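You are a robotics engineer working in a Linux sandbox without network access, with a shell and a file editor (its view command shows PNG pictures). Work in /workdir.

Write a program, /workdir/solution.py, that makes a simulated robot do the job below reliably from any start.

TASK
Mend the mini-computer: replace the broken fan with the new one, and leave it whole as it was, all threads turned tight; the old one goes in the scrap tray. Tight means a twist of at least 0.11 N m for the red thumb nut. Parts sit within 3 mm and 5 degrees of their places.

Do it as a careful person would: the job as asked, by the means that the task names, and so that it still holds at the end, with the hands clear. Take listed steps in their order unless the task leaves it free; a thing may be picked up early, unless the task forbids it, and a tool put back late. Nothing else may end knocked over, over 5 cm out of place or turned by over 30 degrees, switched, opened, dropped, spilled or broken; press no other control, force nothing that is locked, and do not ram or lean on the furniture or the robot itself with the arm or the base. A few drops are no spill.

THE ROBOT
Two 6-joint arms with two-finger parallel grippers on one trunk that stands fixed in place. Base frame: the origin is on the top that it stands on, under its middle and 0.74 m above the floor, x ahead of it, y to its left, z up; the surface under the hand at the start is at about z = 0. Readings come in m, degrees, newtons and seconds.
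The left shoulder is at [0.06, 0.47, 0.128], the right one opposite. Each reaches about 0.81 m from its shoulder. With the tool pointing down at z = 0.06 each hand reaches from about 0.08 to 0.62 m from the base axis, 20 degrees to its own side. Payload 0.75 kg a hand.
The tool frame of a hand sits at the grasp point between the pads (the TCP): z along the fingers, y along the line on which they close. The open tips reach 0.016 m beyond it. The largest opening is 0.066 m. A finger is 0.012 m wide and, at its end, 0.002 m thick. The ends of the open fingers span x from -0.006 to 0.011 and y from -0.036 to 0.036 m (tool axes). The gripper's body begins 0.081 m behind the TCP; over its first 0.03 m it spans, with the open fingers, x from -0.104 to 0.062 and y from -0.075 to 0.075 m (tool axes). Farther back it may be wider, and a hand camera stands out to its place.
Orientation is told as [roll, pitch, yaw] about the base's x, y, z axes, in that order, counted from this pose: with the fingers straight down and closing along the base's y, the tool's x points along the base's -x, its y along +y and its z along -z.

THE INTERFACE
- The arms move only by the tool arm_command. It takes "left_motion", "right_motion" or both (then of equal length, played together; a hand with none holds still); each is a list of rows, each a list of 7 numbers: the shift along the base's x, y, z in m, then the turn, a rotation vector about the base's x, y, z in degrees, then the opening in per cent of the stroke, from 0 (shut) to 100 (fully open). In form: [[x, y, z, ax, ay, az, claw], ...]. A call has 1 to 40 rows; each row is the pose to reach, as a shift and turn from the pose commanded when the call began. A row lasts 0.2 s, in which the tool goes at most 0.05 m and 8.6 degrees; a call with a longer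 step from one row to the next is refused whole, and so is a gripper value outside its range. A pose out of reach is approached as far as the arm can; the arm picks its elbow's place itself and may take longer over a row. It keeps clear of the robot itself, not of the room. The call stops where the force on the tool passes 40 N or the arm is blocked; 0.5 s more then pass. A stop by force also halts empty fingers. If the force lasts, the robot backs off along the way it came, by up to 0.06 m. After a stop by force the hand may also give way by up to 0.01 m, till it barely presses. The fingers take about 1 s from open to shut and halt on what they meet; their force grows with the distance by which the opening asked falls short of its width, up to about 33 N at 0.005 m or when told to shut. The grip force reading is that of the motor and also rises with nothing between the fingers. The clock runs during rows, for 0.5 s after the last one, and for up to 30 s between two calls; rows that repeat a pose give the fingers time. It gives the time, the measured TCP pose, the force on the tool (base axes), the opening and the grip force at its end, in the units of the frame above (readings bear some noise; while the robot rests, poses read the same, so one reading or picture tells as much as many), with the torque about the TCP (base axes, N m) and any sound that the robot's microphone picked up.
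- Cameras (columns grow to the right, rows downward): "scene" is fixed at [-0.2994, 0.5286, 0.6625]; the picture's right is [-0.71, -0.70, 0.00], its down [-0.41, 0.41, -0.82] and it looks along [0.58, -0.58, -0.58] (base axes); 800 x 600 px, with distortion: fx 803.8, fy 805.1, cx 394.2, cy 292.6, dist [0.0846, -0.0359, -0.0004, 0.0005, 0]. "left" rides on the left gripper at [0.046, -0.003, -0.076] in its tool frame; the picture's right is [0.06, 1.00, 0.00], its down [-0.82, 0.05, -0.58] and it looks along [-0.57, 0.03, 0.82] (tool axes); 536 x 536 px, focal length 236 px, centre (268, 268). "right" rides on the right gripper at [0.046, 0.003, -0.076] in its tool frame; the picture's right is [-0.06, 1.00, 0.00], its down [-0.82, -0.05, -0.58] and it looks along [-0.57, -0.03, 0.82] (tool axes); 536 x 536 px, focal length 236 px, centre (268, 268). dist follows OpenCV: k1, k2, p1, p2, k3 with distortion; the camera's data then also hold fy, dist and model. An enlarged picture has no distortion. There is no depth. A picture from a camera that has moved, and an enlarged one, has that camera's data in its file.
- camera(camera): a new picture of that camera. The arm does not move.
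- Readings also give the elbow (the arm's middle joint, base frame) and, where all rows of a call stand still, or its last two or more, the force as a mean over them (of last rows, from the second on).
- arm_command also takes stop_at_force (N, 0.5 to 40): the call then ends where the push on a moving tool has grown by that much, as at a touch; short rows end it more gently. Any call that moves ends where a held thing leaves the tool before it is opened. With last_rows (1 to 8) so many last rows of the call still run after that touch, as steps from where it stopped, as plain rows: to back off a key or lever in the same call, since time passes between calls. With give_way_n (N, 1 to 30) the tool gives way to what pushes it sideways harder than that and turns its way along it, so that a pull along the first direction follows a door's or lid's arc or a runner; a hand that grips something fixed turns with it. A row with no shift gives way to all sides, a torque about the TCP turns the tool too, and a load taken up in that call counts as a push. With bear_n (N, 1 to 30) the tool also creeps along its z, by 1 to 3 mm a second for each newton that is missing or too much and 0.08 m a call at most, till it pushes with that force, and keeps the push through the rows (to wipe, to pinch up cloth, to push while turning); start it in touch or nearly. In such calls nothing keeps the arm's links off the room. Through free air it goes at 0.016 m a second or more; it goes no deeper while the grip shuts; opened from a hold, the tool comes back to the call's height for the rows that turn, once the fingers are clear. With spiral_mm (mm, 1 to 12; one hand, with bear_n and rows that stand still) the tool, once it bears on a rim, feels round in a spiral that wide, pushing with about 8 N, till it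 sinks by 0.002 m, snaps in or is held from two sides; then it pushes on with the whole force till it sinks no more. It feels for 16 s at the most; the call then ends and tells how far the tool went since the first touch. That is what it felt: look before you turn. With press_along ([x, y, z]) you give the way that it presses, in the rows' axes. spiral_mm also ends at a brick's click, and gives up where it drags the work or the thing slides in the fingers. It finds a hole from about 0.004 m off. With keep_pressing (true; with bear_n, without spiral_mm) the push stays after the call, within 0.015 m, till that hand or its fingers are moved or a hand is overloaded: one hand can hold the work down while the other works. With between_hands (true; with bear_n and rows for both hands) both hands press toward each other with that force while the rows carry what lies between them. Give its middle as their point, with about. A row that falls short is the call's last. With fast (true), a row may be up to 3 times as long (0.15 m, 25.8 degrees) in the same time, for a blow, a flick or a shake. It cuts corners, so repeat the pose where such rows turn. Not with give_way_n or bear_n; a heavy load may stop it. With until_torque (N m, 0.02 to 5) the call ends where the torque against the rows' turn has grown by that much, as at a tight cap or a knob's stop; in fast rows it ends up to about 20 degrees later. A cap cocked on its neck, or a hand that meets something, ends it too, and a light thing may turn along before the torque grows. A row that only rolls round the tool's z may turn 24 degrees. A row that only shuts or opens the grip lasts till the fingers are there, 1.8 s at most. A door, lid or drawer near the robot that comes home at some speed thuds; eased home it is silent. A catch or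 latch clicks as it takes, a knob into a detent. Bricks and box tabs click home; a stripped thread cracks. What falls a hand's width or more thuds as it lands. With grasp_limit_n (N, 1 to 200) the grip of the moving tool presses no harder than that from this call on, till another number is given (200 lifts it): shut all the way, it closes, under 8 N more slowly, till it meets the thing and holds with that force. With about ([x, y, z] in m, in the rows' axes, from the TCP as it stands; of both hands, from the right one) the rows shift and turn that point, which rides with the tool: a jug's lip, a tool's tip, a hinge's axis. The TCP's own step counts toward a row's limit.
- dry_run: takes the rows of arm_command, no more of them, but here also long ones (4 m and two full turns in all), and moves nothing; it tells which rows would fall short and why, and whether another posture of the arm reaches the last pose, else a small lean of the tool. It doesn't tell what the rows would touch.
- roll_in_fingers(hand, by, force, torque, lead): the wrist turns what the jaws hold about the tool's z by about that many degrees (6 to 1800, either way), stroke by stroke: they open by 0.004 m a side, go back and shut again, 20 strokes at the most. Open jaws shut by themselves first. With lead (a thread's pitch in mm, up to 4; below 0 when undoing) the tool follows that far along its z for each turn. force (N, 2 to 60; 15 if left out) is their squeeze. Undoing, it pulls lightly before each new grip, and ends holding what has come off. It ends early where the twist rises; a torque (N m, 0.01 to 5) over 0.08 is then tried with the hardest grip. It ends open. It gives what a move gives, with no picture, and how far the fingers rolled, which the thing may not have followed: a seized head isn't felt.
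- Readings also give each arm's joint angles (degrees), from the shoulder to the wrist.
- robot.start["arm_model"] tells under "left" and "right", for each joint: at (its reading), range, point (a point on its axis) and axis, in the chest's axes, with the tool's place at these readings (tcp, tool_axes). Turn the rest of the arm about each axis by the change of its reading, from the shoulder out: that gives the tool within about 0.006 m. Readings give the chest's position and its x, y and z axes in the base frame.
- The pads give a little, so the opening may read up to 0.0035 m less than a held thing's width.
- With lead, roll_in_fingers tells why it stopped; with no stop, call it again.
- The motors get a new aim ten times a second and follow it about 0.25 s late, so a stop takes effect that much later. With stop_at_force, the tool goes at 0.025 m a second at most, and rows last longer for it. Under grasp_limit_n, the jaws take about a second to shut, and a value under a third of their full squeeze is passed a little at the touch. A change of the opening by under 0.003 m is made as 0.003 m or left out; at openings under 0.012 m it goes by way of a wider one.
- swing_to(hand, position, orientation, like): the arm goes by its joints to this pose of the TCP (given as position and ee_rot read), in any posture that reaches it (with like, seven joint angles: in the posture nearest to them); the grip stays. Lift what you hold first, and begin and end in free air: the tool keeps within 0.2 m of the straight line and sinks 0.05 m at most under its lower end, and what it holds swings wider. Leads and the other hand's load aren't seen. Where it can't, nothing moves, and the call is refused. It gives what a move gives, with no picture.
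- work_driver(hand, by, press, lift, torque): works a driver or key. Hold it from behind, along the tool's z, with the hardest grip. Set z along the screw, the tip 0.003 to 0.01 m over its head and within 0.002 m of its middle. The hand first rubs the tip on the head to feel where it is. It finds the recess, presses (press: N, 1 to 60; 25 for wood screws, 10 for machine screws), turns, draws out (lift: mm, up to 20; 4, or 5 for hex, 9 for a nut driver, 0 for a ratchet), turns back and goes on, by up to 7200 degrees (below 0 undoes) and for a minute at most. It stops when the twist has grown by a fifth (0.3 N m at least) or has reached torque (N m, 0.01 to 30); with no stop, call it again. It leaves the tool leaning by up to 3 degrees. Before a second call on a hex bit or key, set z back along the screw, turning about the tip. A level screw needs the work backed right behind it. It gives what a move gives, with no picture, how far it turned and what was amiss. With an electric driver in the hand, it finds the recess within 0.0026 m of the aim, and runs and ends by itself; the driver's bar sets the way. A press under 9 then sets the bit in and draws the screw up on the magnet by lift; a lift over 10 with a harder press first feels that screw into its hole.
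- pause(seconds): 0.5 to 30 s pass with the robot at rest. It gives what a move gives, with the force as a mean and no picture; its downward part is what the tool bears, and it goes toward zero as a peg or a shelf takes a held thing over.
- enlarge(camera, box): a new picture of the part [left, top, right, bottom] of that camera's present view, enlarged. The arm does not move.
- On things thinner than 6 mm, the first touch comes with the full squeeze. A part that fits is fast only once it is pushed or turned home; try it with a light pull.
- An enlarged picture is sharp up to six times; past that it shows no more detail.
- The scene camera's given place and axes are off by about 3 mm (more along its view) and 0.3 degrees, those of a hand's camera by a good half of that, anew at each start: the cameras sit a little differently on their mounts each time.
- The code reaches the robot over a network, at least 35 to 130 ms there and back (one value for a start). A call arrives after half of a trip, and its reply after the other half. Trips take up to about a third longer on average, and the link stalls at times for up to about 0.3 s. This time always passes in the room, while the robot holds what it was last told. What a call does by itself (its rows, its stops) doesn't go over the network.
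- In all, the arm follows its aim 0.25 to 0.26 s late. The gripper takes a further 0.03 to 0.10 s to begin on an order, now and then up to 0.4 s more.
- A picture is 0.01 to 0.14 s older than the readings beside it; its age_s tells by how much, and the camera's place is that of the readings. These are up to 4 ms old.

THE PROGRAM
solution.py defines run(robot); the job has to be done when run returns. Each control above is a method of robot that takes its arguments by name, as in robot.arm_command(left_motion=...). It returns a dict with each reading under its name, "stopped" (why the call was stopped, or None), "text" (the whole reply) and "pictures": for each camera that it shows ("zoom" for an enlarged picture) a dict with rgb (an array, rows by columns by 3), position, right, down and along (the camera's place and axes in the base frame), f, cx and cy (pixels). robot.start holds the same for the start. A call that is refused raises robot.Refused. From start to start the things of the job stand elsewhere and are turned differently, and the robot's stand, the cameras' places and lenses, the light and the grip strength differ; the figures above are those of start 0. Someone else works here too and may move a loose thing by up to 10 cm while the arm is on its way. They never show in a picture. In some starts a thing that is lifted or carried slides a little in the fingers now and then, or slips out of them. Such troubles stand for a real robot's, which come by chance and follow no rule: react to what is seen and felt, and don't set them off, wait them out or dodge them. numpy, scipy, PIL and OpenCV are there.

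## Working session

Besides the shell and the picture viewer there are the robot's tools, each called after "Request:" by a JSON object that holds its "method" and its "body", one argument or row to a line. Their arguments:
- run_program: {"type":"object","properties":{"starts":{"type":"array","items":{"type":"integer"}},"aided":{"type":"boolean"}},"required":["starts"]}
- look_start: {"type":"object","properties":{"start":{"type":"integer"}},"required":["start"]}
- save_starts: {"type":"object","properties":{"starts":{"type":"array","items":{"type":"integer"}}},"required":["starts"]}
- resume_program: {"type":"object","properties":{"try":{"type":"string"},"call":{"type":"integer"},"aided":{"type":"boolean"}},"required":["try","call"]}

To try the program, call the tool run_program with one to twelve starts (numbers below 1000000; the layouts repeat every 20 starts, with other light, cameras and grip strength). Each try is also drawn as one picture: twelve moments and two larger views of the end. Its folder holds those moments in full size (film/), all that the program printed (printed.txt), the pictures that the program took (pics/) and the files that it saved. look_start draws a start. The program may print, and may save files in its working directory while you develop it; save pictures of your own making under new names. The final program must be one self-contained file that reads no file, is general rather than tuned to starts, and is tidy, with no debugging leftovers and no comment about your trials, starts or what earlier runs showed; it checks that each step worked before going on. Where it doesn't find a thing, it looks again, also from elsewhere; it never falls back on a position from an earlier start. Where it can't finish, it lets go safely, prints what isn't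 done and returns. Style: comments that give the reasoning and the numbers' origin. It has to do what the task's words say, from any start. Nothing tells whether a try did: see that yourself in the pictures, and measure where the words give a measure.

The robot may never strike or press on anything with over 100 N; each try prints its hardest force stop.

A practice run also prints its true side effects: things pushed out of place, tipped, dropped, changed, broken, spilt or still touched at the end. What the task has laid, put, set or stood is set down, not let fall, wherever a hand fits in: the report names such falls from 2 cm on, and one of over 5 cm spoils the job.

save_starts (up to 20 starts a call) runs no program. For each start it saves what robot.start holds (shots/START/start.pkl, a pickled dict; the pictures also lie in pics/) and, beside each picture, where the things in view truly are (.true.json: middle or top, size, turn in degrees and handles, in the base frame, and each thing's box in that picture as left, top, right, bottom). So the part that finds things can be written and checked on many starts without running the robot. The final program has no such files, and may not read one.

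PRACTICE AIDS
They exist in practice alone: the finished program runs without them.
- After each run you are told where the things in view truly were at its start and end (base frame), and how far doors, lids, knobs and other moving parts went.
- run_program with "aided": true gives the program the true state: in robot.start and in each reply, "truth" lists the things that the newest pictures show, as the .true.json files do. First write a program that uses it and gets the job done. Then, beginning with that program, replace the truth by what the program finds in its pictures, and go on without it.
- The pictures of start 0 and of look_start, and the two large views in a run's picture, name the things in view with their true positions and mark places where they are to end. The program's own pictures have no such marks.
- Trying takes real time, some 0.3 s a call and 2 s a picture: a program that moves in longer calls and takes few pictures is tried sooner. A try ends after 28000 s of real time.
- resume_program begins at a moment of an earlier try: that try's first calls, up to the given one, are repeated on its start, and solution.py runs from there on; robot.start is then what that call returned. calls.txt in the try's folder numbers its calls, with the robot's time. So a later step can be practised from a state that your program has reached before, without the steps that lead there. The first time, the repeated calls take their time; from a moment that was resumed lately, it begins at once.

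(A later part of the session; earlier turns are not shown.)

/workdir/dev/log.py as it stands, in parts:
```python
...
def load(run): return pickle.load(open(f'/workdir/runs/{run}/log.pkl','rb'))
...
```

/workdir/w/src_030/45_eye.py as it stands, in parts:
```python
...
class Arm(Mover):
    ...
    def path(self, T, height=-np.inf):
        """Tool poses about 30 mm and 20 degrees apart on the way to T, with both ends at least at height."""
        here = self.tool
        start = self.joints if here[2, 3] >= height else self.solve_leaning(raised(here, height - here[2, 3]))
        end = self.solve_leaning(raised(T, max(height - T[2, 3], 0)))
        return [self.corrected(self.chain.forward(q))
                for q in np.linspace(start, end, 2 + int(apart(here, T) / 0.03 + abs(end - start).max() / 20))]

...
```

Request:
{"method": "run_program", "body": {
  "starts": [340,341,342,343,344,345,346,347,348,349,350,351],
  "aided": true
}}

```text
start 340: the program ran to its end; ended at 1047 s after 724 calls; force stops 16, the hardest at 68 N; side effects: none; picture: runs/031_start340/film.png
truly, at the start (base frame, m): mini-computer middle [0.187, 0.07, 0.027], turned -62.0 degrees; air duct middle [0.187, 0.07, 0.041], turned -62.0 degrees; computer lid middle [0.187, 0.07, 0.051], turned -62.0 degrees; new fan middle [0.384, 0.017, 0.006], turned 65.0 degrees; red thumb nut middle [0.109, 0.094, 0.052], turned -62.0 degrees; red thumb nut middle [0.265, 0.045, 0.052], turned -62.0 degrees; broken fan middle [0.187, 0.07, 0.03], turned -62.0 degrees; scrap tray top [0.27, -0.114, 0.004], turned 88.0 degrees; scrap tray middle [0.27, -0.114, 0.013], turned 88.0 degrees; hard drive middle [0.355, -0.234, 0.058], turned -90.0 degrees; repair leaflet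 middle [0.59, 0.056, 0.133], turned -92.0 degrees; hard drive middle [0.355, -0.278, 0.058], turned -90.0 degrees; server fan middle [0.455, -0.253, 0.048], turned -90.0 degrees; controller card middle [0.261, -0.3, 0.037], turned -90.0 degrees; drive holder middle [0.367, -0.3, 0.012], turned -90.0 degrees; dust screen middle [0.455, -0.347, 0.056], turned -90.0 degrees
truly, at the end (base frame, m): mini-computer middle [0.187, 0.071, 0.027], turned -63.0 degrees; air duct middle [0.187, 0.071, 0.041], turned -63.0 degrees; computer lid middle [0.188, 0.07, 0.051], turned -63.0 degrees; new fan middle [0.187, 0.071, 0.03], turned 117.0 degrees; red thumb nut middle [0.001, 0.14, 0.007], turned -22.0 degrees; red thumb nut middle [0.127, -0.079, 0.007], turned -45.0 degrees; broken fan middle [0.272, -0.112, 0.01], turned 178.0 degrees; scrap tray top [0.271, -0.113, 0.004], turned 88.0 degrees; hard drive middle [0.355, -0.366, 0.058], turned -90.0 degrees; hard drive middle [0.355, -0.322, 0.058], turned -90.0 degrees; controller card middle [0.261, -0.3, 0.037], turned -90.0 degrees; hard drive middle [0.355, -0.278, 0.058], turned -90.0 degrees; drive comb middle [0.25, -0.475, 0.008], turned -90.0 degrees; server frame middle [0.38, -0.505, 0.068], turned -90.0 degrees; dust screen middle [0.455, -0.347, 0.056], turned -90.0 degrees; hard drive middle [0.355, -0.234, 0.058], turned -90.0 degrees
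e stop); the commanded pose is now the measured one). n703
While clearing up: the right arm was stopped (stopped in row 2 (right hand): the force on the tool passed its limit at 52 N (the readings are from after the stop); the commanded pose is now the measured one). n704
While clearing up: the right arm was stopped (stopped in row 2 (right hand): the force on the tool passed its limit at 54 N (the readings are from after the stop); the commanded pose is now the measured one). n705
While clearing up: the right arm was stopped (stopped in row 2 (right hand): the force on the tool passed its limit at 56 N (the readings are from after the stop); the commanded pose is now the measured one). n706
While clearing up: the right arm was stopped (stopped in row 2 (right hand): the force on the tool passed its limit at 55 N (the readings are from after the stop); the commanded pose is now the measured one). n707
While clearing up: the right arm was stopped (stopped in row 2 (right hand): the force on the tool passed its limit at 61 N (the readings are from after the stop); the commanded pose is now the measured one). n708
While clearing up: the right arm was stopped (stopped in row 2 (right hand): the force on the tool passed its limit at 58 N (the readings are from after the stop); the commanded pose is now the measured one). n709
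While clearing up: the right arm was stopped (stopped in row 2 (right hand): the force on the tool passed its limit at 56 N (the readings are from after the stop); the commanded pose is now the measured one). n710
While clearing up: the right arm was stopped (stopped in row 2 (right hand): the force on the tool passed its limit at 59 N (the readings are from after the stop); the commanded pose is now the measured one). n711
While clearing up: the right arm was stopped (stopped in row 2 (right hand): the force on the tool passed its limit at 54 N (the readings are from after the stop); the commanded pose is now the measured one). n712
While clearing up: the right arm was stopped (stopped in row 2 (right hand): the force on the tool passed its limit at 48 N (the readings are from after the stop); the commanded pose is now the measured one). n713
While clearing up: the right arm was stopped (stopped in row 2 (right hand): the force on the tool passed its limit at 58 N (the readings are from after the stop); the commanded pose is now the measured one). n714
Not done: tightening the first nut, tightening the second nut.
real 1949 s, fits 722 s

start 341: the program ran to its end; ended at 1579 s after 1143 calls; force stops 0; side effects: none; picture: runs/031_start341/film.png
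truly, at the start (base frame, m): mini-computer middle [0.319, 0.28, 0.027], turned -56.0 degrees; air duct middle [0.319, 0.28, 0.041], turned -56.0 degrees; computer lid middle [0.319, 0.28, 0.051], turned -56.0 degrees; new fan middle [0.293, 0.008, 0.006], turned -80.0 degrees; red thumb nut middle [0.238, 0.296, 0.052], turned -56.0 degrees; red thumb nut middle [0.399, 0.264, 0.052], turned -56.0 degrees; broken fan middle [0.319, 0.28, 0.03], turned -56.0 degrees; scrap tray top [0.413, 0.046, 0.004], turned -48.0 degrees; server frame middle [0.38, -0.405, 0.068], turned -90.0 degrees; front panel middle [0.412, -0.615, 0.064], turned -90.0 degrees; vented panel middle [0.449, -0.615, 0.064], turned -90.0 degrees; hard drive middle [0.355, -0.266, 0.058], turned -90.0 degrees; panel holder middle [0.468, -0.615, 0.014], turned -90.0 degrees; dust screen middle [0.455, -0.247, 0.056], turned -90.0 degrees; hard drive middle [0.355, -0.222, 0.058], turned -90.0 degrees; server leaflet middle [0.644, -0.345, 0.133], turned -90.0 degrees
truly, at the end (base frame, m): mini-computer middle [0.313, 0.286, 0.027], turned -58.0 degrees; air duct middle [0.314, 0.286, 0.041], turned -58.0 degrees; computer lid middle [0.313, 0.285, 0.051], turned -58.0 degrees; new fan middle [0.313, 0.286, 0.03], turned -58.0 degrees; red thumb nut middle [0.233, 0.304, 0.052], turned 114.0 degrees; red thumb nut middle [0.393, 0.267, 0.052], turned 156.0 degrees; broken fan middle [0.413, 0.044, 0.01], turned -138.0 degrees; scrap tray top [0.413, 0.046, 0.004], turned -48.0 degrees; server frame middle [0.38, -0.405, 0.068], turned -90.0 degrees; drive comb middle [0.25, -0.375, 0.008], turned -90.0 degrees; hard drive middle [0.355, -0.266, 0.058], turned -90.0 degrees; hard drive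 middle [0.355, -0.222, 0.058], turned -90.0 degrees; front panel middle [0.412, -0.615, 0.064], turned -90.0 degrees; dust screen middle [0.455, -0.247, 0.056], turned -90.0 degrees; controller card middle [0.261, -0.2, 0.037], turned -90.0 degrees; vented panel middle [0.449, -0.615, 0.064], turned -90.0 degrees
While fitting the new fan: the new fan isn't between the fingers. n439
NOTED new fan c[300.   7.   8.] tilt 1 on None askew False | true [([304, 10, 6], -79.0, 0)] n455
DROP air duct at [288. 228.  71.] n519
While fitting the air duct: the air duct slipped out of the fingers. n520
NOTED air duct c[294. 227.  48.] tilt 7 on None askew True | true [([292, 233, 48], -56.0, 7)] n540
DROP lid at [363. 269.  67.] n631
While fitting the lid: the lid slipped out of the fingers. n632
NOTED lid c[366. 269.  54.] tilt 6 on None askew True | true [([368, 270, 55], -59.0, 5)] n658
While tightening the first nut: the thumb nut isn't where it was. n747
NOTED thumb nut c[399. 386.   7.] tilt 1 on None askew False | true [([171, 254, 7], -139.0, 0), ([397, 390, 7], -156.0, 0)] n766
The fan is replaced.
real 2954 s, fits 1052 s

start 342: the program ran to its end; ended at 1503 s after 1060 calls; force stops 0; side effects: none; picture: runs/031_start342/film.png
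truly, at the start (base frame, m): mini-computer middle [0.345, 0.019, 0.027], turned -68.0 degrees; air duct middle [0.345, 0.019, 0.041], turned -68.0 degrees; computer lid middle [0.345, 0.019, 0.051], turned -68.0 degrees; new fan middle [0.312, -0.158, 0.006], turned -97.0 degrees; red thumb nut middle [0.27, 0.05, 0.052], turned -68.0 degrees; red thumb nut middle [0.421, -0.013, 0.052], turned -68.0 degrees; broken fan middle [0.345, 0.019, 0.03], turned -68.0 degrees; scrap tray top [0.156, -0.14, 0.004], turned 60.0 degrees; hard drive middle [0.305, -0.334, 0.058], turned -90.0 degrees; scrap tray middle [0.156, -0.14, 0.013], turned 60.0 degrees; repair leaflet middle [0.568, -0.062, 0.133], turned -94.0 degrees; server fan middle [0.405, -0.353, 0.048], turned -90.0 degrees; hard drive middle [0.305, -0.378, 0.058], turned -90.0 degrees; hard drive middle [0.305, -0.422, 0.058], turned -90.0 degrees; drive holder middle [0.317, -0.4, 0.012], turned -90.0 degrees; controller card middle [0.211, -0.4, 0.037], turned -90.0 degrees
truly, at the end (base frame, m): mini-computer middle [0.354, 0.023, 0.027], turned -68.0 degrees; air duct middle [0.354, 0.023, 0.041], turned -68.0 degrees; computer lid middle [0.355, 0.023, 0.051], turned -68.0 degrees; new fan middle [0.354, 0.023, 0.03], turned -158.0 degrees; red thumb nut middle [0.278, 0.055, 0.052], turned 155.0 degrees; red thumb nut middle [0.43, -0.008, 0.052], turned 50.0 degrees; broken fan middle [0.155, -0.139, 0.01], turned 60.0 degrees; scrap tray top [0.156, -0.139, 0.004], turned 60.0 degrees; hard drive middle [0.305, -0.422, 0.058], turned -90.0 degrees; hard drive middle [0.305, -0.466, 0.058], turned -90.0 degrees; hard drive middle [0.305, -0.378, 0.058], turned -90.0 degrees; hard drive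 middle [0.305, -0.334, 0.058], turned -90.0 degrees; dust screen middle [0.405, -0.447, 0.056], turned -90.0 degrees; controller card middle [0.211, -0.4, 0.037], turned -90.0 degrees; server fan middle [0.405, -0.353, 0.048], turned -90.0 degrees; drive holder middle [0.317, -0.4, 0.012], turned -90.0 degrees
DROP thumb nut at [191. 123.  67.] n306
While taking off the second nut: the thumb nut slipped out of the fingers. n307
NOTED thumb nut c[188. 126.   1.] tilt 2 on None askew False | true [([190, 123, 7], -96.0, 0), ([400, -149, 7], -58.0, 0)] n327
DROP air duct at [309. -17.  95.] n382
While taking off the air duct: the air duct slipped out of the fingers. n383
NOTED air duct c[314. -30.  42.] tilt 8 on None askew True | true [([313, -33, 41], -70.0, 8)] n396
DROP broken fan at [308. -17.  50.] n454
While scrapping the broken fan: the broken fan slipped out of the fingers. n455
NOTED broken fan c[307.  -8.  32.] tilt 2 on case askew False | true [([306, -12, 31], -72.0, 0)] n472
DROP lid at [316. 219.  27.] n606
While fitting the lid: the lid slipped out of the fingers. n607
NOTED lid c[317. 221.  10.] tilt 0 on None askew False | true [([315, 219, 9], -71.0, 0)] n623
The fan is replaced.
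real 2803 s, fits 880 s

start 343: the program ran to its end; ended at 77 s after 35 calls; force stops 0; side effects: none; picture: runs/031_start343/film.png
truly, at the start (base frame, m): mini-computer middle [0.41, 0.174, 0.027], turned -42.0 degrees; air duct middle [0.41, 0.174, 0.041], turned -42.0 degrees; computer lid middle [0.41, 0.174, 0.051], turned -42.0 degrees; new fan middle [0.249, 0.113, 0.006], turned 17.0 degrees; red thumb nut middle [0.328, 0.169, 0.052], turned -42.0 degrees; red thumb nut middle [0.492, 0.179, 0.052], turned -42.0 degrees; broken fan middle [0.41, 0.174, 0.03], turned -42.0 degrees; scrap tray top [0.339, -0.113, 0.004], turned 31.0 degrees; scrap tray middle [0.339, -0.113, 0.013], turned 31.0 degrees; hard drive middle [0.355, -0.234, 0.058], turned -90.0 degrees; hard drive middle [0.355, -0.278, 0.058], turned -90.0 degrees; server fan middle [0.455, -0.253, 0.048], turned -90.0 degrees; repair leaflet middle [0.633, 0.028, 0.133], turned -90.0 degrees; hard drive middle [0.355, -0.322, 0.058], turned -90.0 degrees; controller card middle [0.261, -0.3, 0.037], turned -90.0 degrees; drive holder middle [0.368, -0.3, 0.012], turned -90.0 degrees
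truly, at the end (base frame, m): mini-computer middle [0.41, 0.174, 0.027], turned -42.0 degrees; air duct middle [0.41, 0.174, 0.041], turned -42.0 degrees; computer lid middle [0.41, 0.174, 0.051], turned -42.0 degrees; new fan middle [0.249, 0.113, 0.006], turned 17.0 degrees; red thumb nut middle [0.328, 0.169, 0.052], turned -42.0 degrees; red thumb nut middle [0.492, 0.179, 0.052], turned -42.0 degrees; broken fan middle [0.41, 0.174, 0.03], turned -42.0 degrees; scrap tray top [0.339, -0.113, 0.004], turned 31.0 degrees; repair leaflet middle [0.633, 0.028, 0.133], turned -90.0 degrees; server fan middle [0.455, -0.253, 0.048], turned -90.0 degrees; hard drive middle [0.355, -0.234, 0.058], turned -90.0 degrees; hard drive middle [0.355, -0.278, 0.058], turned -90.0 degrees; dust screen middle [0.455, -0.347, 0.056], turned -90.0 degrees
While the whole repair: the right arm fell short of a pose. n5
While clearing up: the right arm was stopped (stopped in row 17 (right hand): the arm was blocked; the commanded pose is now the measured one). n7
While clearing up: the right arm was stopped (stopped in row 9 (right hand): the arm was blocked; the commanded pose is now the measured one). n9
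While clearing up: the right arm fell short of a pose. n12
While clearing up: the right arm was stopped (stopped in row 11 (right hand): the arm was blocked; the commanded pose is now the measured one). n13
While clearing up: the right arm was stopped (stopped in row 12 (right hand): the arm was blocked; the commanded pose is now the measured one). n15
While clearing up: the right arm was stopped (stopped in row 12 (right hand): the arm was blocked; the commanded pose is now the measured one). n17
While clearing up: the right arm was stopped (stopped in row 13 (right hand): the arm was blocked; the commanded pose is now the measured one). n19
While clearing up: the right arm was stopped (stopped in row 13 (right hand): the arm was blocked; the commanded pose is now the measured one). n21
While clearing up: the right arm was stopped (stopped in row 13 (right hand): the arm was blocked; the commanded pose is now the measured one). n23
While clearing up: the right arm fell short of a pose. n26
While clearing up: the right arm was stopped (stopped in row 15 (right hand): the arm was blocked; the commanded pose is now the measured one). n27
While clearing up: the right arm was stopped (stopped in row 16 (right hand): the arm was blocked; the commanded pose is now the measured one). n29
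While clearing up: the right arm was stopped (stopped in row 15 (right hand): the arm was blocked; the commanded pose is now the measured one). n31
While clearing up: the right arm was stopped (stopped in row 16 (right hand): the arm was blocked; the commanded pose is now the measured one). n33
Not done: the whole repair.
real 58 s, fits 0 s

start 344: the program ran to its end; ended at 1673 s after 1060 calls; force stops 0; side effects: none; picture: runs/031_start344/film.png
truly, at the start (base frame, m): mini-computer middle [0.191, -0.054, 0.027], turned -111.0 degrees; computer lid middle [0.191, -0.054, 0.051], turned -111.0 degrees; new fan middle [0.296, -0.205, 0.006], turned 66.0 degrees; red thumb nut middle [0.158, 0.021, 0.052], turned -111.0 degrees; red thumb nut middle [0.225, -0.129, 0.052], turned -111.0 degrees; scrap tray top [0.38, -0.023, 0.004], turned -35.0 degrees; hard drive middle [0.355, -0.334, 0.058], turned -90.0 degrees; hard drive middle [0.355, -0.378, 0.058], turned -90.0 degrees; server fan middle [0.455, -0.353, 0.048], turned -90.0 degrees; hard drive middle [0.355, -0.422, 0.058], turned -90.0 degrees; scrap tray middle [0.38, -0.023, 0.013], turned -35.0 degrees; dust screen middle [0.455, -0.447, 0.056], turned -90.0 degrees; drive holder middle [0.367, -0.4, 0.012], turned -90.0 degrees; hard drive middle [0.355, -0.466, 0.058], turned -90.0 degrees; controller card middle [0.261, -0.4, 0.037], turned -90.0 degrees; repair leaflet middle [0.598, -0.037, 0.133], turned -87.0 degrees
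truly, at the end (base frame, m): mini-computer middle [0.19, -0.057, 0.027], turned -115.0 degrees; air duct middle [0.19, -0.057, 0.041], turned -115.0 degrees; computer lid middle [0.19, -0.058, 0.051], turned -115.0 degrees; new fan middle [0.19, -0.057, 0.03], turned 65.0 degrees; red thumb nut middle [0.162, 0.02, 0.052], turned -34.0 degrees; red thumb nut middle [0.218, -0.134, 0.052], turned 36.0 degrees; broken fan middle [0.381, -0.025, 0.01], turned 54.0 degrees; scrap tray top [0.381, -0.024, 0.004], turned -35.0 degrees; hard drive middle [0.355, -0.422, 0.058], turned -90.0 degrees; hard drive middle [0.355, -0.466, 0.058], turned -90.0 degrees; hard drive middle [0.355, -0.378, 0.058], turned -90.0 degrees; controller card middle [0.261, -0.4, 0.037], turned -90.0 degrees; hard drive middle [0.355, -0.334, 0.058], turned -90.0 degrees; dust screen middle [0.455, -0.447, 0.056], turned -90.0 degrees; drive holder middle [0.367, -0.4, 0.012], turned -90.0 degrees; server fan middle [0.455, -0.353, 0.048], turned -90.0 degrees
DROP lid at [245.  32.  80.] n347
While taking off the lid: the lid slipped out of the fingers. n348
NOTED lid c[254.  45.  31.] tilt 21 on None askew True | true [([256, 46, 33], -112.0, 21)] n375
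DROP air duct at [270.  18.  78.] n441
While taking off the air duct: the air duct slipped out of the fingers. n442
NOTED air duct c[273.  13.   9.] tilt 1 on None askew False | true [([274, 17, 9], -112.0, 0)] n459
DROP broken fan at [311. -21.  59.] n479
While scrapping the broken fan: the broken fan slipped out of the fingers. n480
NOTED broken fan c[301. -14.  26.] tilt 56 on None askew True | true [([304, -17, 24], -115.0, 56)] n501
DROP air duct at [189. -56.  52.] n609
While fitting the air duct: the air duct slipped out of the fingers. n610
NOTED air duct c[190. -57.  41.] tilt 0 on case askew False | true [([191, -56, 41], -112.0, 0)] n626
The fan is replaced.
real 3001 s, fits 1024 s

start 345: the program ran to its end; ended at 1508 s after 1087 calls; force stops 0; side effects: none; picture: runs/031_start345/film.png
truly, at the start (base frame, m): mini-computer middle [0.245, 0.173, 0.027], turned -89.0 degrees; air duct middle [0.245, 0.173, 0.041], turned -89.0 degrees; computer lid middle [0.245, 0.173, 0.051], turned -89.0 degrees; new fan middle [0.38, 0.227, 0.006], turned -65.0 degrees; red thumb nut middle [0.186, 0.23, 0.052], turned -89.0 degrees; red thumb nut middle [0.304, 0.116, 0.052], turned -89.0 degrees; broken fan middle [0.245, 0.173, 0.03], turned -89.0 degrees; scrap tray top [0.187, -0.014, 0.004], turned 42.0 degrees; server frame middle [0.33, -0.405, 0.068], turned -90.0 degrees; vented panel middle [0.399, -0.615, 0.064], turned -90.0 degrees; front panel middle [0.362, -0.615, 0.064], turned -90.0 degrees; panel holder middle [0.418, -0.615, 0.014], turned -90.0 degrees; server leaflet middle [0.594, -0.345, 0.133], turned -90.0 degrees; hard drive middle [0.305, -0.266, 0.058], turned -90.0 degrees; dust screen middle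 [0.405, -0.247, 0.056], turned -90.0 degrees; drive comb middle [0.2, -0.375, 0.008], turned -90.0 degrees
truly, at the end (base frame, m): mini-computer middle [0.242, 0.177, 0.027], turned -91.0 degrees; air duct middle [0.242, 0.176, 0.041], turned -91.0 degrees; computer lid middle [0.243, 0.177, 0.051], turned -91.0 degrees; new fan middle [0.242, 0.177, 0.03], turned -1.0 degrees; red thumb nut middle [0.185, 0.236, 0.052], turned 36.0 degrees; red thumb nut middle [0.299, 0.118, 0.052], turned 127.0 degrees; broken fan middle [0.186, -0.014, 0.01], turned -48.0 degrees; scrap tray top [0.187, -0.014, 0.004], turned 42.0 degrees; server frame middle [0.33, -0.405, 0.068], turned -90.0 degrees; hard drive middle [0.305, -0.266, 0.058], turned -90.0 degrees; drive comb middle [0.2, -0.375, 0.008], turned -90.0 degrees; hard drive middle [0.305, -0.222, 0.058], turned -90.0 degrees; front panel middle [0.362, -0.615, 0.064], turned -90.0 degrees; dust screen middle [0.405, -0.247, 0.056], turned -90.0 degrees; vented panel middle [0.399, -0.615, 0.064], turned -90.0 degrees; hard drive middle [0.305, -0.178, 0.058], turned -90.0 degrees
DROP thumb nut at [186. 238.  72.] n144
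While taking off the first nut: the thumb nut slipped out of the fingers. n145
DROP lid at [286. 267.  74.] n335
While taking off the lid: the lid slipped out of the fingers. n336
NOTED lid c[286. 290.  33.] tilt 22 on None askew True | true [([288, 290, 34], -89.0, 21)] n362
DROP new fan at [249. 169.  65.] n481
While fitting the new fan: the new fan slipped out of the fingers. n482
NOTED new fan c[253. 167.  35.] tilt 1 on None askew True | true [([249, 165, 34], -2.0, 0)] n499
While tightening the first nut: the thumb nut isn't where it was. n722
NOTED thumb nut c[199. 229.  56.] tilt 92 on None askew True | true [([200, 231, 53], -98.0, 90), ([374, 124, 7], 150.0, 0)] n737
The fan is replaced.
real 2810 s, fits 1058 s

start 346: the program ran to its end; ended at 1535 s after 1160 calls; force stops 0; side effects: none; picture: runs/031_start346/film.png
truly, at the start (base frame, m): mini-computer middle [0.33, 0.088, 0.027], turned -100.0 degrees; air duct middle [0.33, 0.088, 0.041], turned -100.0 degrees; computer lid middle [0.33, 0.088, 0.051], turned -100.0 degrees; new fan middle [0.222, -0.069, 0.006], turned 21.0 degrees; red thumb nut middle [0.283, 0.156, 0.052], turned -100.0 degrees; red thumb nut middle [0.376, 0.021, 0.052], turned -100.0 degrees; broken fan middle [0.33, 0.088, 0.03], turned -100.0 degrees; scrap tray top [0.377, -0.108, 0.004], turned -98.0 degrees; scrap tray middle [0.377, -0.108, 0.013], turned -98.0 degrees; hard drive middle [0.355, -0.234, 0.058], turned -90.0 degrees; hard drive middle [0.355, -0.278, 0.058], turned -90.0 degrees; server fan middle [0.455, -0.253, 0.048], turned -90.0 degrees; hard drive middle [0.355, -0.322, 0.058], turned -90.0 degrees; controller card middle [0.261, -0.3, 0.037], turned -90.0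 degrees; drive holder middle [0.368, -0.3, 0.012], turned -90.0 degrees; hard drive middle [0.355, -0.366, 0.058], turned -90.0 degrees
truly, at the end (base frame, m): mini-computer middle [0.325, 0.093, 0.027], turned -101.0 degrees; air duct middle [0.325, 0.093, 0.041], turned -101.0 degrees; computer lid middle [0.325, 0.093, 0.051], turned -101.0 degrees; new fan middle [0.325, 0.093, 0.03], turned 79.0 degrees; red thumb nut middle [0.279, 0.161, 0.052], turned 23.0 degrees; red thumb nut middle [0.37, 0.025, 0.052], turned -177.0 degrees; broken fan middle [0.375, -0.11, 0.01], turned -98.0 degrees; scrap tray top [0.377, -0.108, 0.004], turned -98.0 degrees; hard drive middle [0.355, -0.366, 0.058], turned -90.0 degrees; hard drive middle [0.355, -0.322, 0.058], turned -90.0 degrees; controller card middle [0.261, -0.3, 0.037], turned -90.0 degrees; hard drive middle [0.355, -0.278, 0.058], turned -90.0 degrees; drive comb middle [0.25, -0.475, 0.008], turned -90.0 degrees; server frame middle [0.38, -0.505, 0.068], turned -90.0 degrees; dust screen middle [0.455, -0.347, 0.056], turned -90.0 degrees; hard drive middle [0.355, -0.234, 0.058], turned -90.0 degrees
DROP thumb nut at [266. 194.  76.] n156
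While taking off the first nut: the thumb nut slipped out of the fingers. n157
NOTED thumb nut c[267. 193.   3.] tilt 1 on None askew False | true [([270, 197, 7], -130.0, 0), ([376, 22, 52], -100.0, 0)] n174
DROP lid at [291. 391.  44.] n370
While taking off the lid: the lid slipped out of the fingers. n371
NOTED lid c[288. 390.   7.] tilt 0 on None askew False | true [([292, 395, 9], -102.0, 0)] n387
DROP broken fan at [295. -47.  55.] n489
While scrapping the broken fan: the broken fan slipped out of the fingers. n490
NOTED broken fan c[284. -39.   6.] tilt 0 on None askew False | true [([291, -38, 6], 118.0, 0)] n507
While fitting the new fan: the new fan slipped out of the fingers. n569
NOTED new fan c[220. -70.   6.] tilt 0 on None askew False | true [([226, -69, 6], 22.0, 0)] n587
The fan is replaced.
real 2732 s, fits 977 s

start 347: the program ran to its end; ended at 1540 s after 1033 calls; force stops 0; side effects: none; picture: runs/031_start347/film.png
truly, at the start (base frame, m): mini-computer middle [0.392, 0.151, 0.027], turned -82.0 degrees; air duct middle [0.392, 0.151, 0.041], turned -82.0 degrees; computer lid middle [0.392, 0.151, 0.051], turned -82.0 degrees; new fan middle [0.22, 0.07, 0.006], turned -144.0 degrees; red thumb nut middle [0.327, 0.2, 0.052], turned -82.0 degrees; red thumb nut middle [0.458, 0.102, 0.052], turned -82.0 degrees; broken fan middle [0.392, 0.151, 0.03], turned -82.0 degrees; scrap tray top [0.286, -0.106, 0.004], turned 31.0 degrees; scrap tray middle [0.286, -0.106, 0.013], turned 31.0 degrees; hard drive middle [0.355, -0.234, 0.058], turned -90.0 degrees; hard drive middle [0.355, -0.278, 0.058], turned -90.0 degrees; server fan middle [0.455, -0.253, 0.048], turned -90.0 degrees; controller card middle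 [0.261, -0.3, 0.037], turned -90.0 degrees; hard drive middle [0.355, -0.322, 0.058], turned -90.0 degrees; drive holder middle [0.367, -0.3, 0.012], turned -90.0 degrees; hard drive middle [0.355, -0.366, 0.058], turned -90.0 degrees
truly, at the end (base frame, m): mini-computer middle [0.39, 0.156, 0.027], turned -80.0 degrees; air duct middle [0.391, 0.156, 0.041], turned -80.0 degrees; computer lid middle [0.391, 0.157, 0.051], turned -80.0 degrees; new fan middle [0.39, 0.156, 0.03], turned -170.0 degrees; red thumb nut middle [0.323, 0.204, 0.052], turned 14.0 degrees; red thumb nut middle [0.457, 0.109, 0.052], turned -85.0 degrees; broken fan middle [0.289, -0.107, 0.01], turned -63.0 degrees; scrap tray top [0.286, -0.106, 0.004], turned 31.0 degrees; hard drive middle [0.355, -0.366, 0.058], turned -90.0 degrees; hard drive middle [0.355, -0.322, 0.058], turned -90.0 degrees; controller card middle [0.261, -0.3, 0.037], turned -90.0 degrees; hard drive middle [0.355, -0.278, 0.058], turned -90.0 degrees; drive comb middle [0.25, -0.475, 0.008], turned -90.0 degrees; server frame middle [0.38, -0.505, 0.068], turned -90.0 degrees; dust screen middle [0.455, -0.347, 0.056], turned -90.0 degrees; hard drive middle [0.355, -0.234, 0.058], turned -90.0 degrees
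DROP thumb nut at [464. 102. 145.] n122
While taking off the first nut: the thumb nut slipped out of the fingers. n123
NOTED thumb nut c[427.   4.  10.] tilt 175 on None askew True | true [([326, 200, 52], -81.0, 0), ([426, 0, 7], 75.0, 180)] n140
NOTED thumb nut c[239. 189.   7.] tilt 89 on None askew True | true [([326, 200, 52], -81.0, 0), ([232, 183, 8], -81.0, 90)] n188
NOTED thumb nut c[231. 204.   9.] tilt 0 on None askew False | true [([326, 200, 52], -81.0, 0), ([222, 195, 7], -63.0, 0)] n235
DROP broken fan at [395. 153.  34.] n458
While scrapping the broken fan: the broken fan slipped out of the fingers. n459
NOTED broken fan c[398. 154.  32.] tilt 2 on case askew False | true [([391, 152, 31], -81.0, 0)] n475
DROP broken fan at [ 285. -103.   33.] n534
While scrapping the broken fan: the broken fan slipped out of the fingers. n535
NOTED broken fan c[ 283. -102.   13.] tilt 0 on scrap tray askew False | true [([289, -107, 10], -63.0, 0)] n555
DROP new fan at [227.  69.  39.] n579
While fitting the new fan: the new fan slipped out of the fingers. n580
NOTED new fan c[227.  68.   6.] tilt 1 on None askew False | true [([222, 67, 6], -144.0, 0)] n596
The fan is replaced.
real 2776 s, fits 1052 s

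start 348: the program ran to its end; ended at 1922 s after 1230 calls; force stops 0; side effects: none; picture: runs/031_start348/film.png
truly, at the start (base frame, m): mini-computer middle [0.206, 0.099, 0.027], turned -94.0 degrees; air duct middle [0.206, 0.099, 0.041], turned -94.0 degrees; computer lid middle [0.206, 0.099, 0.051], turned -94.0 degrees; new fan middle [0.167, -0.115, 0.006], turned 160.0 degrees; red thumb nut middle [0.152, 0.16, 0.052], turned -94.0 degrees; red thumb nut middle [0.26, 0.037, 0.052], turned -94.0 degrees; broken fan middle [0.206, 0.099, 0.03], turned -94.0 degrees; scrap tray top [0.29, -0.205, 0.004], turned -23.0 degrees; scrap tray middle [0.29, -0.205, 0.013], turned -23.0 degrees; repair leaflet middle [0.568, -0.074, 0.133], turned -83.0 degrees; hard drive middle [0.305, -0.384, 0.058], turned -90.0 degrees; server fan middle [0.405, -0.403, 0.048], turned -90.0 degrees; hard drive middle [0.305, -0.428, 0.058], turned -90.0 degrees
truly, at the end (base frame, m): mini-computer middle [0.204, 0.103, 0.027], turned -95.0 degrees; air duct middle [0.204, 0.102, 0.041], turned -95.0 degrees; computer lid middle [0.205, 0.102, 0.051], turned -95.0 degrees; new fan middle [0.204, 0.103, 0.03], turned 85.0 degrees; red thumb nut middle [0.151, 0.165, 0.052], turned -103.0 degrees; red thumb nut middle [0.257, 0.04, 0.052], turned -97.0 degrees; broken fan middle [0.288, -0.206, 0.01], turned -114.0 degrees; scrap tray top [0.29, -0.205, 0.004], turned -23.0 degrees; hard drive middle [0.305, -0.428, 0.058], turned -90.0 degrees; hard drive middle [0.305, -0.384, 0.058], turned -90.0 degrees; hard drive middle [0.305, -0.472, 0.058], turned -90.0 degrees; hard drive middle [0.305, -0.516, 0.058], turned -90.0 degrees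; controller card middle [0.211, -0.45, 0.037], turned -90.0 degrees; server fan middle [0.405, -0.403, 0.048], turned -90.0 degrees; dust screen middle [0.405, -0.497, 0.056], turned -90.0 degrees; drive holder middle [0.317, -0.45, 0.012], turned -90.0 degrees
DROP thumb nut at [258.  40.  70.] n295
While taking off the second nut: the thumb nut slipped out of the fingers. n296
NOTED thumb nut c[254.  37.  60.] tilt 0 on None askew True | true [([70, 156, 7], -129.0, 0), ([259, 38, 57], -91.0, 0)] n320
While scrapping the broken fan: the broken fan slipped out of the fingers. n445
NOTED broken fan c[219.  64.  31.] tilt 23 on None askew True | true [([218, 60, 30], -89.0, 22)] n469
While scrapping the broken fan: the broken fan slipped out of the fingers. n502
NOTED broken fan c[ 287. -196.    9.] tilt 1 on scrap tray askew False | true [([288, -206, 10], -114.0, 0)] n521
While fitting the new fan: the right hand can't get at the new fan. n525
While fitting the new fan: the left hand can't get at the new fan. n537
While fitting the new fan: the right hand can't get at the new fan. n549
While fitting the new fan: the left hand can't get at the new fan. n561
While fitting the new fan: the right hand can't get at the new fan. n573
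While fitting the new fan: the left hand can't get at the new fan. n585
While fitting the new fan: the right hand can't get at the new fan. n597
DROP new fan at [181. -76.  70.] n635
While fitting the new fan: the new fan slipped out of the fingers. n636
NOTED new fan c[180. -78.   6.] tilt 0 on None askew False | true [([182, -77, 6], 119.0, 0)] n652
While tightening the first nut: the thumb nut isn't where it was. n787
NOTED thumb nut c[  8. 123.  17.] tilt 0 on None askew True | true [([10, 122, 7], -129.0, 0), ([366, 96, 7], -117.0, 0)] n807
The fan is replaced.
real 3434 s, fits 1183 s

start 349: the program ran to its end; ended at 1530 s after 1053 calls; force stops 0; side effects: none; picture: runs/031_start349/film.png
truly, at the start (base frame, m): mini-computer middle [0.304, 0.112, 0.027], turned -128.0 degrees; air duct middle [0.304, 0.112, 0.041], turned -128.0 degrees; computer lid middle [0.304, 0.112, 0.051], turned -128.0 degrees; new fan middle [0.423, -0.15, 0.006], turned -113.0 degrees; red thumb nut middle [0.293, 0.194, 0.052], turned -128.0 degrees; red thumb nut middle [0.314, 0.031, 0.052], turned -128.0 degrees; broken fan middle [0.304, 0.112, 0.03], turned -128.0 degrees; scrap tray top [0.245, -0.204, 0.004], turned 94.0 degrees; scrap tray middle [0.245, -0.204, 0.013], turned 94.0 degrees; hard drive middle [0.355, -0.334, 0.058], turned -90.0 degrees; repair leaflet middle [0.633, -0.075, 0.133], turned -89.0 degrees; hard drive middle [0.355, -0.378, 0.058], turned -90.0 degrees; server fan middle [0.455, -0.353, 0.048], turned -90.0 degrees; controller card middle [0.261, -0.4, 0.037], turned -90.0 degrees; hard drive middle [0.355, -0.422, 0.058], turned -90.0 degrees; drive holder middle [0.368, -0.4, 0.012], turned -90.0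 degrees
truly, at the end (base frame, m): mini-computer middle [0.3, 0.119, 0.027], turned -126.0 degrees; air duct middle [0.301, 0.119, 0.041], turned 144.0 degrees; computer lid middle [0.301, 0.119, 0.051], turned -126.0 degrees; new fan middle [0.3, 0.119, 0.03], turned -126.0 degrees; red thumb nut middle [0.287, 0.2, 0.052], turned -91.0 degrees; red thumb nut middle [0.313, 0.038, 0.052], turned 130.0 degrees; broken fan middle [0.245, -0.203, 0.01], turned 94.0 degrees; scrap tray top [0.245, -0.203, 0.004], turned 94.0 degrees; hard drive middle [0.355, -0.422, 0.058], turned -90.0 degrees; hard drive middle [0.355, -0.466, 0.058], turned -90.0 degrees; hard drive middle [0.355, -0.378, 0.058], turned -90.0 degrees; controller card middle [0.261, -0.4, 0.037], turned -90.0 degrees; hard drive middle [0.355, -0.334, 0.058], turned -90.0 degrees; dust screen middle [0.455, -0.447, 0.056], turned -90.0 degrees; drive holder middle [0.368, -0.4, 0.012], turned -90.0 degrees; drive comb middle [0.25, -0.575, 0.008], turned -90.0 degrees
DROP air duct at [218. 154.  79.] n336
While taking off the air duct: the air duct slipped out of the fingers. n337
NOTED air duct c[155. 207.   7.] tilt 180 on None askew True | true [([158, 197, 9], -128.0, 180)] n350
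NOTED air duct c[113. 235.   6.] tilt 1 on None askew False | true [([116, 229, 9], -174.0, 0)] n398
DROP broken fan at [166. -10.  13.] n453
While scrapping the broken fan: the broken fan slipped out of the fingers. n454
NOTED broken fan c[172.   1.   5.] tilt 0 on None askew False | true [([169, -9, 6], -175.0, 0)] n471
DROP new fan at [221. -20.  19.] n528
While fitting the new fan: the new fan slipped out of the fingers. n529
NOTED new fan c[224. -15.   4.] tilt 0 on None askew False | true [([221, -18, 6], -123.0, 0)] n546
DROP air duct at [116. 233.  17.] n602
While fitting the air duct: the air duct slipped out of the fingers. n603
While clearing up: the left arm was stopped (stopped in row 5 (left hand): the arm was blocked (upper arm on something outside); the commanded pose is now the measured one). n617
NOTED air duct c[118. 237.  12.] tilt 0 on None askew False | true [([115, 229, 9], -174.0, 0)] n639
The fan is replaced.
real 2877 s, fits 1151 s

start 350: the program ran to its end; ended at 1756 s after 1333 calls; force stops 0; side effects: none; picture: runs/031_start350/film.png
truly, at the start (base frame, m): mini-computer middle [0.264, 0.093, 0.027], turned -174.0 degrees; air duct middle [0.264, 0.093, 0.041], turned -174.0 degrees; computer lid middle [0.264, 0.093, 0.051], turned -174.0 degrees; new fan middle [0.17, -0.137, 0.006], turned -142.0 degrees; red thumb nut middle [0.316, 0.156, 0.052], turned -174.0 degrees; red thumb nut middle [0.212, 0.029, 0.052], turned -174.0 degrees; broken fan middle [0.264, 0.093, 0.03], turned -174.0 degrees; scrap tray top [0.363, -0.058, 0.004], turned -84.0 degrees; scrap tray middle [0.363, -0.058, 0.013], turned -84.0 degrees; hard drive middle [0.355, -0.234, 0.058], turned -90.0 degrees; repair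 leaflet middle [0.613, 0.164, 0.133], turned -98.0 degrees; hard drive middle [0.355, -0.278, 0.058], turned -90.0 degrees; server fan middle [0.455, -0.253, 0.048], turned -90.0 degrees; controller card middle [0.261, -0.3, 0.037], turned -90.0 degrees; hard drive middle [0.355, -0.322, 0.058], turned -90.0 degrees; drive holder middle [0.368, -0.3, 0.012], turned -90.0 degrees
truly, at the end (base frame, m): mini-computer middle [0.262, 0.096, 0.027], turned -174.0 degrees; air duct middle [0.262, 0.095, 0.041], turned -173.0 degrees; computer lid middle [0.263, 0.095, 0.051], turned -173.0 degrees; new fan middle [0.262, 0.096, 0.03], turned -83.0 degrees; red thumb nut middle [0.313, 0.16, 0.052], turned 135.0 degrees; red thumb nut middle [0.211, 0.032, 0.052], turned 76.0 degrees; broken fan middle [0.358, -0.064, 0.01], turned -166.0 degrees; scrap tray top [0.363, -0.058, 0.004], turned -84.0 degrees; hard drive middle [0.355, -0.366, 0.058], turned -90.0 degrees; hard drive middle [0.355, -0.322, 0.058], turned -90.0 degrees; controller card middle [0.261, -0.3, 0.037], turned -90.0 degrees; hard drive middle [0.355, -0.278, 0.058], turned -90.0 degrees; drive comb middle [0.25, -0.475, 0.008], turned -90.0 degrees; server frame middle [0.38, -0.505, 0.068], turned -90.0 degrees; dust screen middle [0.455, -0.347, 0.056], turned -90.0 degrees; hard drive middle [0.355, -0.234, 0.058], turned -90.0 degrees
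DROP broken fan at [136. -23.  56.] n450
While scrapping the broken fan: the broken fan slipped out of the fingers. n451
NOTED broken fan c[128. -15.   7.] tilt 1 on None askew False | true [([130, -24, 6], -174.0, 0)] n468
DROP broken fan at [358. -57.  56.] n490
While scrapping the broken fan: the broken fan slipped out of the fingers. n491
NOTED broken fan c[359. -56.   7.] tilt 1 on scrap tray askew False | true [([358, -64, 10], -166.0, 0)] n510
DROP new fan at [142. -28.  16.] n535
While fitting the new fan: the new fan slipped out of the fingers. n536
NOTED new fan c[150. -35.   7.] tilt 0 on None askew False | true [([147, -35, 6], -83.0, 0)] n553
DROP air duct at [250. 266.  67.] n621
While fitting the air duct: the air duct slipped out of the fingers. n622
NOTED air duct c[265. 273.   9.] tilt 0 on None askew False | true [([243, 265, 9], -172.0, 0)] n638
While tightening the first nut: the case isn't where it was. n747
While tightening the first nut: the case isn't where it was. n790
While tightening the first nut: the case isn't where it was. n835
While tightening the first nut: the case isn't where it was. n874
While tightening the first nut: the case isn't where it was. n915
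The fan is replaced.
real 3017 s, fits 1106 s

start 351: the program ran to its end; ended at 1485 s after 1025 calls; force stops 0; side effects: none; picture: runs/031_start351/film.png
truly, at the start (base frame, m): mini-computer middle [0.365, 0.049, 0.027], turned -120.0 degrees; air duct middle [0.365, 0.049, 0.041], turned -120.0 degrees; computer lid middle [0.365, 0.049, 0.051], turned -120.0 degrees; new fan middle [0.193, -0.065, 0.006], turned 76.0 degrees; red thumb nut middle [0.344, 0.128, 0.052], turned -120.0 degrees; red thumb nut middle [0.386, -0.031, 0.052], turned -120.0 degrees; broken fan middle [0.365, 0.049, 0.03], turned -120.0 degrees; scrap tray top [0.387, -0.151, 0.004], turned 155.0 degrees; hard drive middle [0.355, -0.284, 0.058], turned -90.0 degrees; scrap tray middle [0.387, -0.151, 0.013], turned 155.0 degrees; hard drive middle [0.355, -0.328, 0.058], turned -90.0 degrees; server fan middle [0.455, -0.303, 0.048], turned -90.0 degrees; hard drive middle [0.355, -0.372, 0.058], turned -90.0 degrees; controller card middle [0.261, -0.35, 0.037], turned -90.0 degrees; drive holder middle [0.367, -0.35, 0.012], turned -90.0 degrees; hard drive middle [0.355, -0.416, 0.058], turned -90.0 degrees
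truly, at the end (base frame, m): mini-computer middle [0.36, 0.048, 0.027], turned -123.0 degrees; air duct middle [0.361, 0.047, 0.041], turned -123.0 degrees; computer lid middle [0.361, 0.048, 0.051], turned -123.0 degrees; new fan middle [0.36, 0.048, 0.03], turned 147.0 degrees; red thumb nut middle [0.344, 0.128, 0.052], turned 124.0 degrees; red thumb nut middle [0.377, -0.033, 0.052], turned 27.0 degrees; broken fan middle [0.387, -0.15, 0.01], turned 155.0 degrees; scrap tray top [0.388, -0.151, 0.004], turned 155.0 degrees; hard drive middle [0.355, -0.416, 0.058], turned -90.0 degrees; hard drive middle [0.355, -0.372, 0.058], turned -90.0 degrees; hard drive middle [0.355, -0.328, 0.058], turned -90.0 degrees; controller card middle [0.261, -0.35, 0.037], turned -90.0 degrees; hard drive middle [0.355, -0.284, 0.058], turned -90.0 degrees; dust screen middle [0.455, -0.397, 0.056], turned -90.0 degrees; drive holder middle [0.367, -0.35, 0.012], turned -90.0 degrees; drive comb middle [0.25, -0.525, 0.008], turned -90.0 degrees
DROP thumb nut at [344. 124.  73.] n129
While taking off the first nut: the thumb nut slipped out of the fingers. n130
NOTED thumb nut c[271. 123.  11.] tilt 87 on None askew True | true [([269, 123, 8], 61.0, 90), ([386, -30, 52], -120.0, 0)] n147
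NOTED thumb nut c[238. 146.  -2.] tilt 1 on None askew True | true [([230, 146, 7], 42.0, 0), ([386, -30, 52], -120.0, 0)] n201
DROP thumb nut at [293. -73.  76.] n351
While taking off the second nut: the thumb nut slipped out of the fingers. n352
NOTED thumb nut c[294. -70.   3.] tilt 1 on None askew False | true [([240, 154, 7], 19.0, 0), ([293, -73, 7], 147.0, 0)] n370
DROP broken fan at [140.  26.  21.] n464
While scrapping the broken fan: the broken fan slipped out of the fingers. n465
NOTED broken fan c[142.  28.   6.] tilt 0 on None askew False | true [([140, 32, 6], -165.0, 0)] n482
DROP broken fan at [141.  31.  22.] n503
While scrapping the broken fan: the broken fan slipped out of the fingers. n504
NOTED broken fan c[141.  24.   7.] tilt 1 on None askew False | true [([139, 31, 6], -165.0, 0)] n521
The fan is replaced.
real 2699 s, fits 990 s
```

```bash
cd /workdir; export OMP_NUM_THREADS=1 OPENBLAS_NUM_THREADS=1; python3 - <<'E'
import sys;sys.path.insert(0,'/workdir/dev')
from log import *
L=load('031_start343')
s=L[0]['start'];print({k:v for k,v in s.items() if k.startswith('right') or k.startswith('left')});print(s['arm_model']['right'])
for e in L[1:30]:
    if e['kind']=='call':
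        r=e['r'];a=e['args']
        print(e['n'],e['control'],e['where'][-30:],[k for k in a],len(a.get('right_motion',a.get('left_motion',[]))),r.get('right_position'),r.get('right_ee_rot'),r.get('right_joint angles'),r.get('right_elbow'),r['stopped'],e['text'])
    elif e['kind']=='drive': print('   drive',e['side'],e['q0'],e['q'],e['q1'])
E
```

```text
{'left_position': [0.3126, 0.2784, 0.3126], 'left_ee_rot': [0.6, 0.6, 0.0], 'left_ft_force': [0.0, 0.2, 0.5], 'left_torque': [0.0, -0.04, -0.03], 'left_grip_width': 0.066, 'left_finger_force': 0.1, 'left_joint angles': [37.2, -5.4, 0.0, 79.9, -0.1, 106.3, 37.1], 'left_elbow': [0.085, 0.4511, 0.4321], 'right_position': [0.3529, -0.0239, 0.1972], 'right_ee_rot': [-2.2, 1.6, 0.3], 'right_ft_force': [1.2, 0.8, -1.2], 'right_torque': [-0.09, 0.05, 0.03], 'right_grip_width': 0.066, 'right_finger_force': 0.0, 'right_joint angles': [56.6, 52.5, 0.0, 11.1, 0.2, 119.1, 56.4], 'right_elbow': [0.211, -0.2411, 0.2631]}
{'at': [56.64, 52.49, 0.0, 11.08, 0.17, 119.14, 56.37], 'range': [[-175.0, 175.0], [-104.0, 70.0], [0.0, 0.0], [2.0, 178.0], [-175.0, 175.0], [-105.0, 126.0], [-175.0, 175.0]], 'point': [[0.06, -0.47, -0.048], [0.06, -0.47, 0.0], [0.06, -0.47, 0.0], [0.2108, -0.241, 0.1355], [0.3093, -0.0914, 0.2245], [0.3585, -0.0166, 0.269], [0.3556, -0.0206, 0.1644]], 'axis': [[0.0, 0.0, 1.0], [-0.8352, 0.5499, 0.0], [0.0, 0.0, 0.0], [-0.8352, 0.5499, 0.0], [0.4924, 0.7479, 0.4452], [-0.836, 0.5488, 0.0027], [-0.0282, -0.0379, -0.9989]], 'slides': [False, False, False, False, False, False, False], 'tcp': [0.353, -0.0242, 0.0695], 'tool_axes': [[-0.9996, -0.0048, 0.0276], [-0.0059, 0.9993, -0.0378], [-0.0274, -0.0379, -0.9989]]}
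1 swing_to vey/go_home/travel/get_in_step ['hand', 'position', 'orientation', 'like'] 0 [0.3533, -0.0238, 0.1851] [-3.5, 2.4, 0.2] [56.6, 54.7, 0.0, 9.3, 0.2, 120.3, 56.4] [0.2139, -0.2368, 0.2528] None []
2 arm_command s/survey/go_home/travel/drive3 ['left_motion'] 5 [0.3535, -0.0234, 0.1895] [-2.8, 2.0, 0.2] [56.6, 55.4, 0.0, 6.9, 0.2, 121.2, 56.4] [0.2141, -0.236, 0.249] None []
   drive left [ 37.23  -5.3   79.9   -0.03 106.36  37.16] [ 37.25  -6.91 105.16  -0.09  82.62  37.21] [ 37.15  -6.26 105.35  -0.23  82.77  37.12]
3 arm_command s/survey/go_home/travel/drive3 ['left_motion'] 6 [0.3535, -0.0235, 0.1898] [-2.8, 2.0, 0.2] [56.6, 55.3, 0.0, 6.9, 0.2, 121.2, 56.4] [0.214, -0.2358, 0.2501] None []
   drive left [ 37.15  -6.26 105.35  -0.23  82.77  37.12] [ 11.08 -21.54 107.52   0.01  94.06  11.03] [ 11.24 -22.17 107.77   0.3   93.88  11.31]
4 arm_command s/survey/go_home/travel/drive3 ['right_motion'] 4 [0.3523, -0.0253, 0.2007] [-1.8, 1.4, 0.3] [56.6, 55.1, 0.0, 5.0, 0.2, 122.2, 56.4] [0.2141, -0.236, 0.2511] None []
5 swing_to home/travel/drive3/get_in_step ['hand', 'position', 'orientation', 'like'] 0 [0.3523, -0.0251, 0.1936] [-2.5, 1.8, 0.2] [56.6, 56.6, 0.0, 3.5, 0.2, 123.0, 56.4] [0.216, -0.2332, 0.2428] None []
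6 arm_command s/survey/go_home/travel/drive3 ['right_motion'] 8 [0.3482, -0.0315, 0.1984] [-3.7, 2.6, 0.2] [56.6, 56.9, 0.0, 1.9, 0.2, 125.7, 56.4] [0.2159, -0.2328, 0.2419] None []
   drive right [ 56.6  56.6   3.5   0.2 123.   56.4] [56.65 27.6  57.94  0.15 97.57 56.39] [ 56.6  56.9   1.9   0.2 125.7  56.4]
7 arm_command s/survey/go_home/travel/drive3 ['right_motion'] 17 [0.4661, -0.1802, 0.2949] [3.0, -4.4, -0.3] [35.5, 46.2, 0.0, 1.7, -0.1, 126.8, 35.6] [0.2703, -0.3201, 0.293] stopped in row 17 (right hand): the arm was blocked; the commanded pose is now the measured one ['stops so far: 1', 'stopped in row 17 (right hand): the arm was blocked; the commanded pose is now the measured one']
8 swing_to vey/go_home/travel/get_in_step ['hand', 'position', 'orientation', 'like'] 0 [0.4701, -0.1776, 0.3106] [5.3, -7.5, -0.5] [35.5, 39.9, 0.0, 11.4, -0.1, 119.7, 35.6] [0.2542, -0.3319, 0.32] None ['stops so far: 1']
9 arm_command s/survey/go_home/travel/drive3 ['right_motion'] 9 [0.4765, -0.1723, 0.2996] [5.7, -7.9, -0.5] [35.5, 46.1, 0.0, 1.3, 0.1, 122.9, 35.6] [0.269, -0.3199, 0.293] stopped in row 9 (right hand): the arm was blocked; the commanded pose is now the measured one ['stops so far: 2', 'stopped in row 9 (right hand): the arm was blocked; the commanded pose is now the measured one']
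10 swing_to vey/go_home/travel/get_in_step ['hand', 'position', 'orientation', 'like'] 0 [0.4824, -0.168, 0.3051] [7.1, -9.7, -0.7] [35.5, 42.0, 0.0, 9.0, 0.1, 117.1, 35.6] [0.2589, -0.328, 0.311] None ['stops so far: 2']
11 arm_command s/survey/go_home/travel/drive3 ['right_motion'] 10 [0.4845, -0.1665, 0.3211] [9.5, -13.3, -1.2] [35.7, 43.6, 0.0, 2.3, -0.2, 117.8, 35.6] [0.263, -0.3238, 0.304] None ['stops so far: 2']
12 swing_to home/travel/drive3/get_in_step ['hand', 'position', 'orientation', 'like'] 0 [0.4899, -0.1628, 0.3287] [11.1, -15.4, -1.6] [35.6, 40.4, 0.0, 8.0, -0.2, 112.8, 35.6] [0.255, -0.3299, 0.3178] None ['stops so far: 2']
13 arm_command s/survey/go_home/travel/drive3 ['right_motion'] 11 [0.496, -0.1576, 0.3267] [12.5, -17.0, -2.0] [35.7, 43.8, 0.0, 1.9, -0.1, 113.4, 35.6] [0.264, -0.3242, 0.3038] stopped in row 11 (right hand): the arm was blocked; the commanded pose is now the measured one ['stops so far: 3', 'stopped in row 11 (right hand): the arm was blocked; the commanded pose is now the measured one']
14 swing_to vey/go_home/travel/get_in_step ['hand', 'position', 'orientation', 'like'] 0 [0.5018, -0.1535, 0.3321] [13.9, -18.6, -2.3] [35.6, 40.3, 0.0, 8.5, -0.1, 108.1, 35.6] [0.2552, -0.33, 0.3181] None ['stops so far: 3']
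15 arm_command s/survey/go_home/travel/drive3 ['right_motion'] 12 [0.5052, -0.1506, 0.3275] [14.4, -19.2, -2.5] [35.7, 44.1, 0.0, 1.8, 0.0, 110.3, 35.6] [0.2638, -0.3229, 0.302] stopped in row 12 (right hand): the arm was blocked; the commanded pose is now the measured one ['stops so far: 4', 'stopped in row 12 (right hand): the arm was blocked; the commanded pose is now the measured one']
16 swing_to vey/go_home/travel/get_in_step ['hand', 'position', 'orientation', 'like'] 0 [0.5108, -0.1468, 0.3364] [16.2, -21.2, -3.1] [35.7, 40.7, 0.0, 7.8, 0.0, 105.0, 35.6] [0.2558, -0.3299, 0.316] None ['stops so far: 4']
17 arm_command s/survey/go_home/travel/drive3 ['right_motion'] 12 [0.5133, -0.1449, 0.3369] [17.0, -22.2, -3.4] [35.7, 43.7, 0.0, 1.9, 0.0, 106.7, 35.6] [0.2632, -0.3242, 0.3041] stopped in row 12 (right hand): the arm was blocked; the commanded pose is now the measured one ['stops so far: 5', 'stopped in row 12 (right hand): the arm was blocked; the commanded pose is now the measured one']
18 swing_to vey/go_home/travel/get_in_step ['hand', 'position', 'orientation', 'like'] 0 [0.5181, -0.1414, 0.3436] [18.5, -23.9, -4.0] [35.7, 39.9, 0.0, 9.0, 0.0, 101.2, 35.6] [0.2541, -0.331, 0.3199] None ['stops so far: 5']
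19 arm_command s/survey/go_home/travel/drive3 ['right_motion'] 13 [0.5192, -0.14, 0.3435] [19.2, -24.5, -4.2] [35.7, 43.7, 0.0, 1.6, 0.1, 104.0, 35.7] [0.263, -0.324, 0.304] stopped in row 13 (right hand): the arm was blocked; the commanded pose is now the measured one ['stops so far: 6', 'stopped in row 13 (right hand): the arm was blocked; the commanded pose is now the measured one']
```

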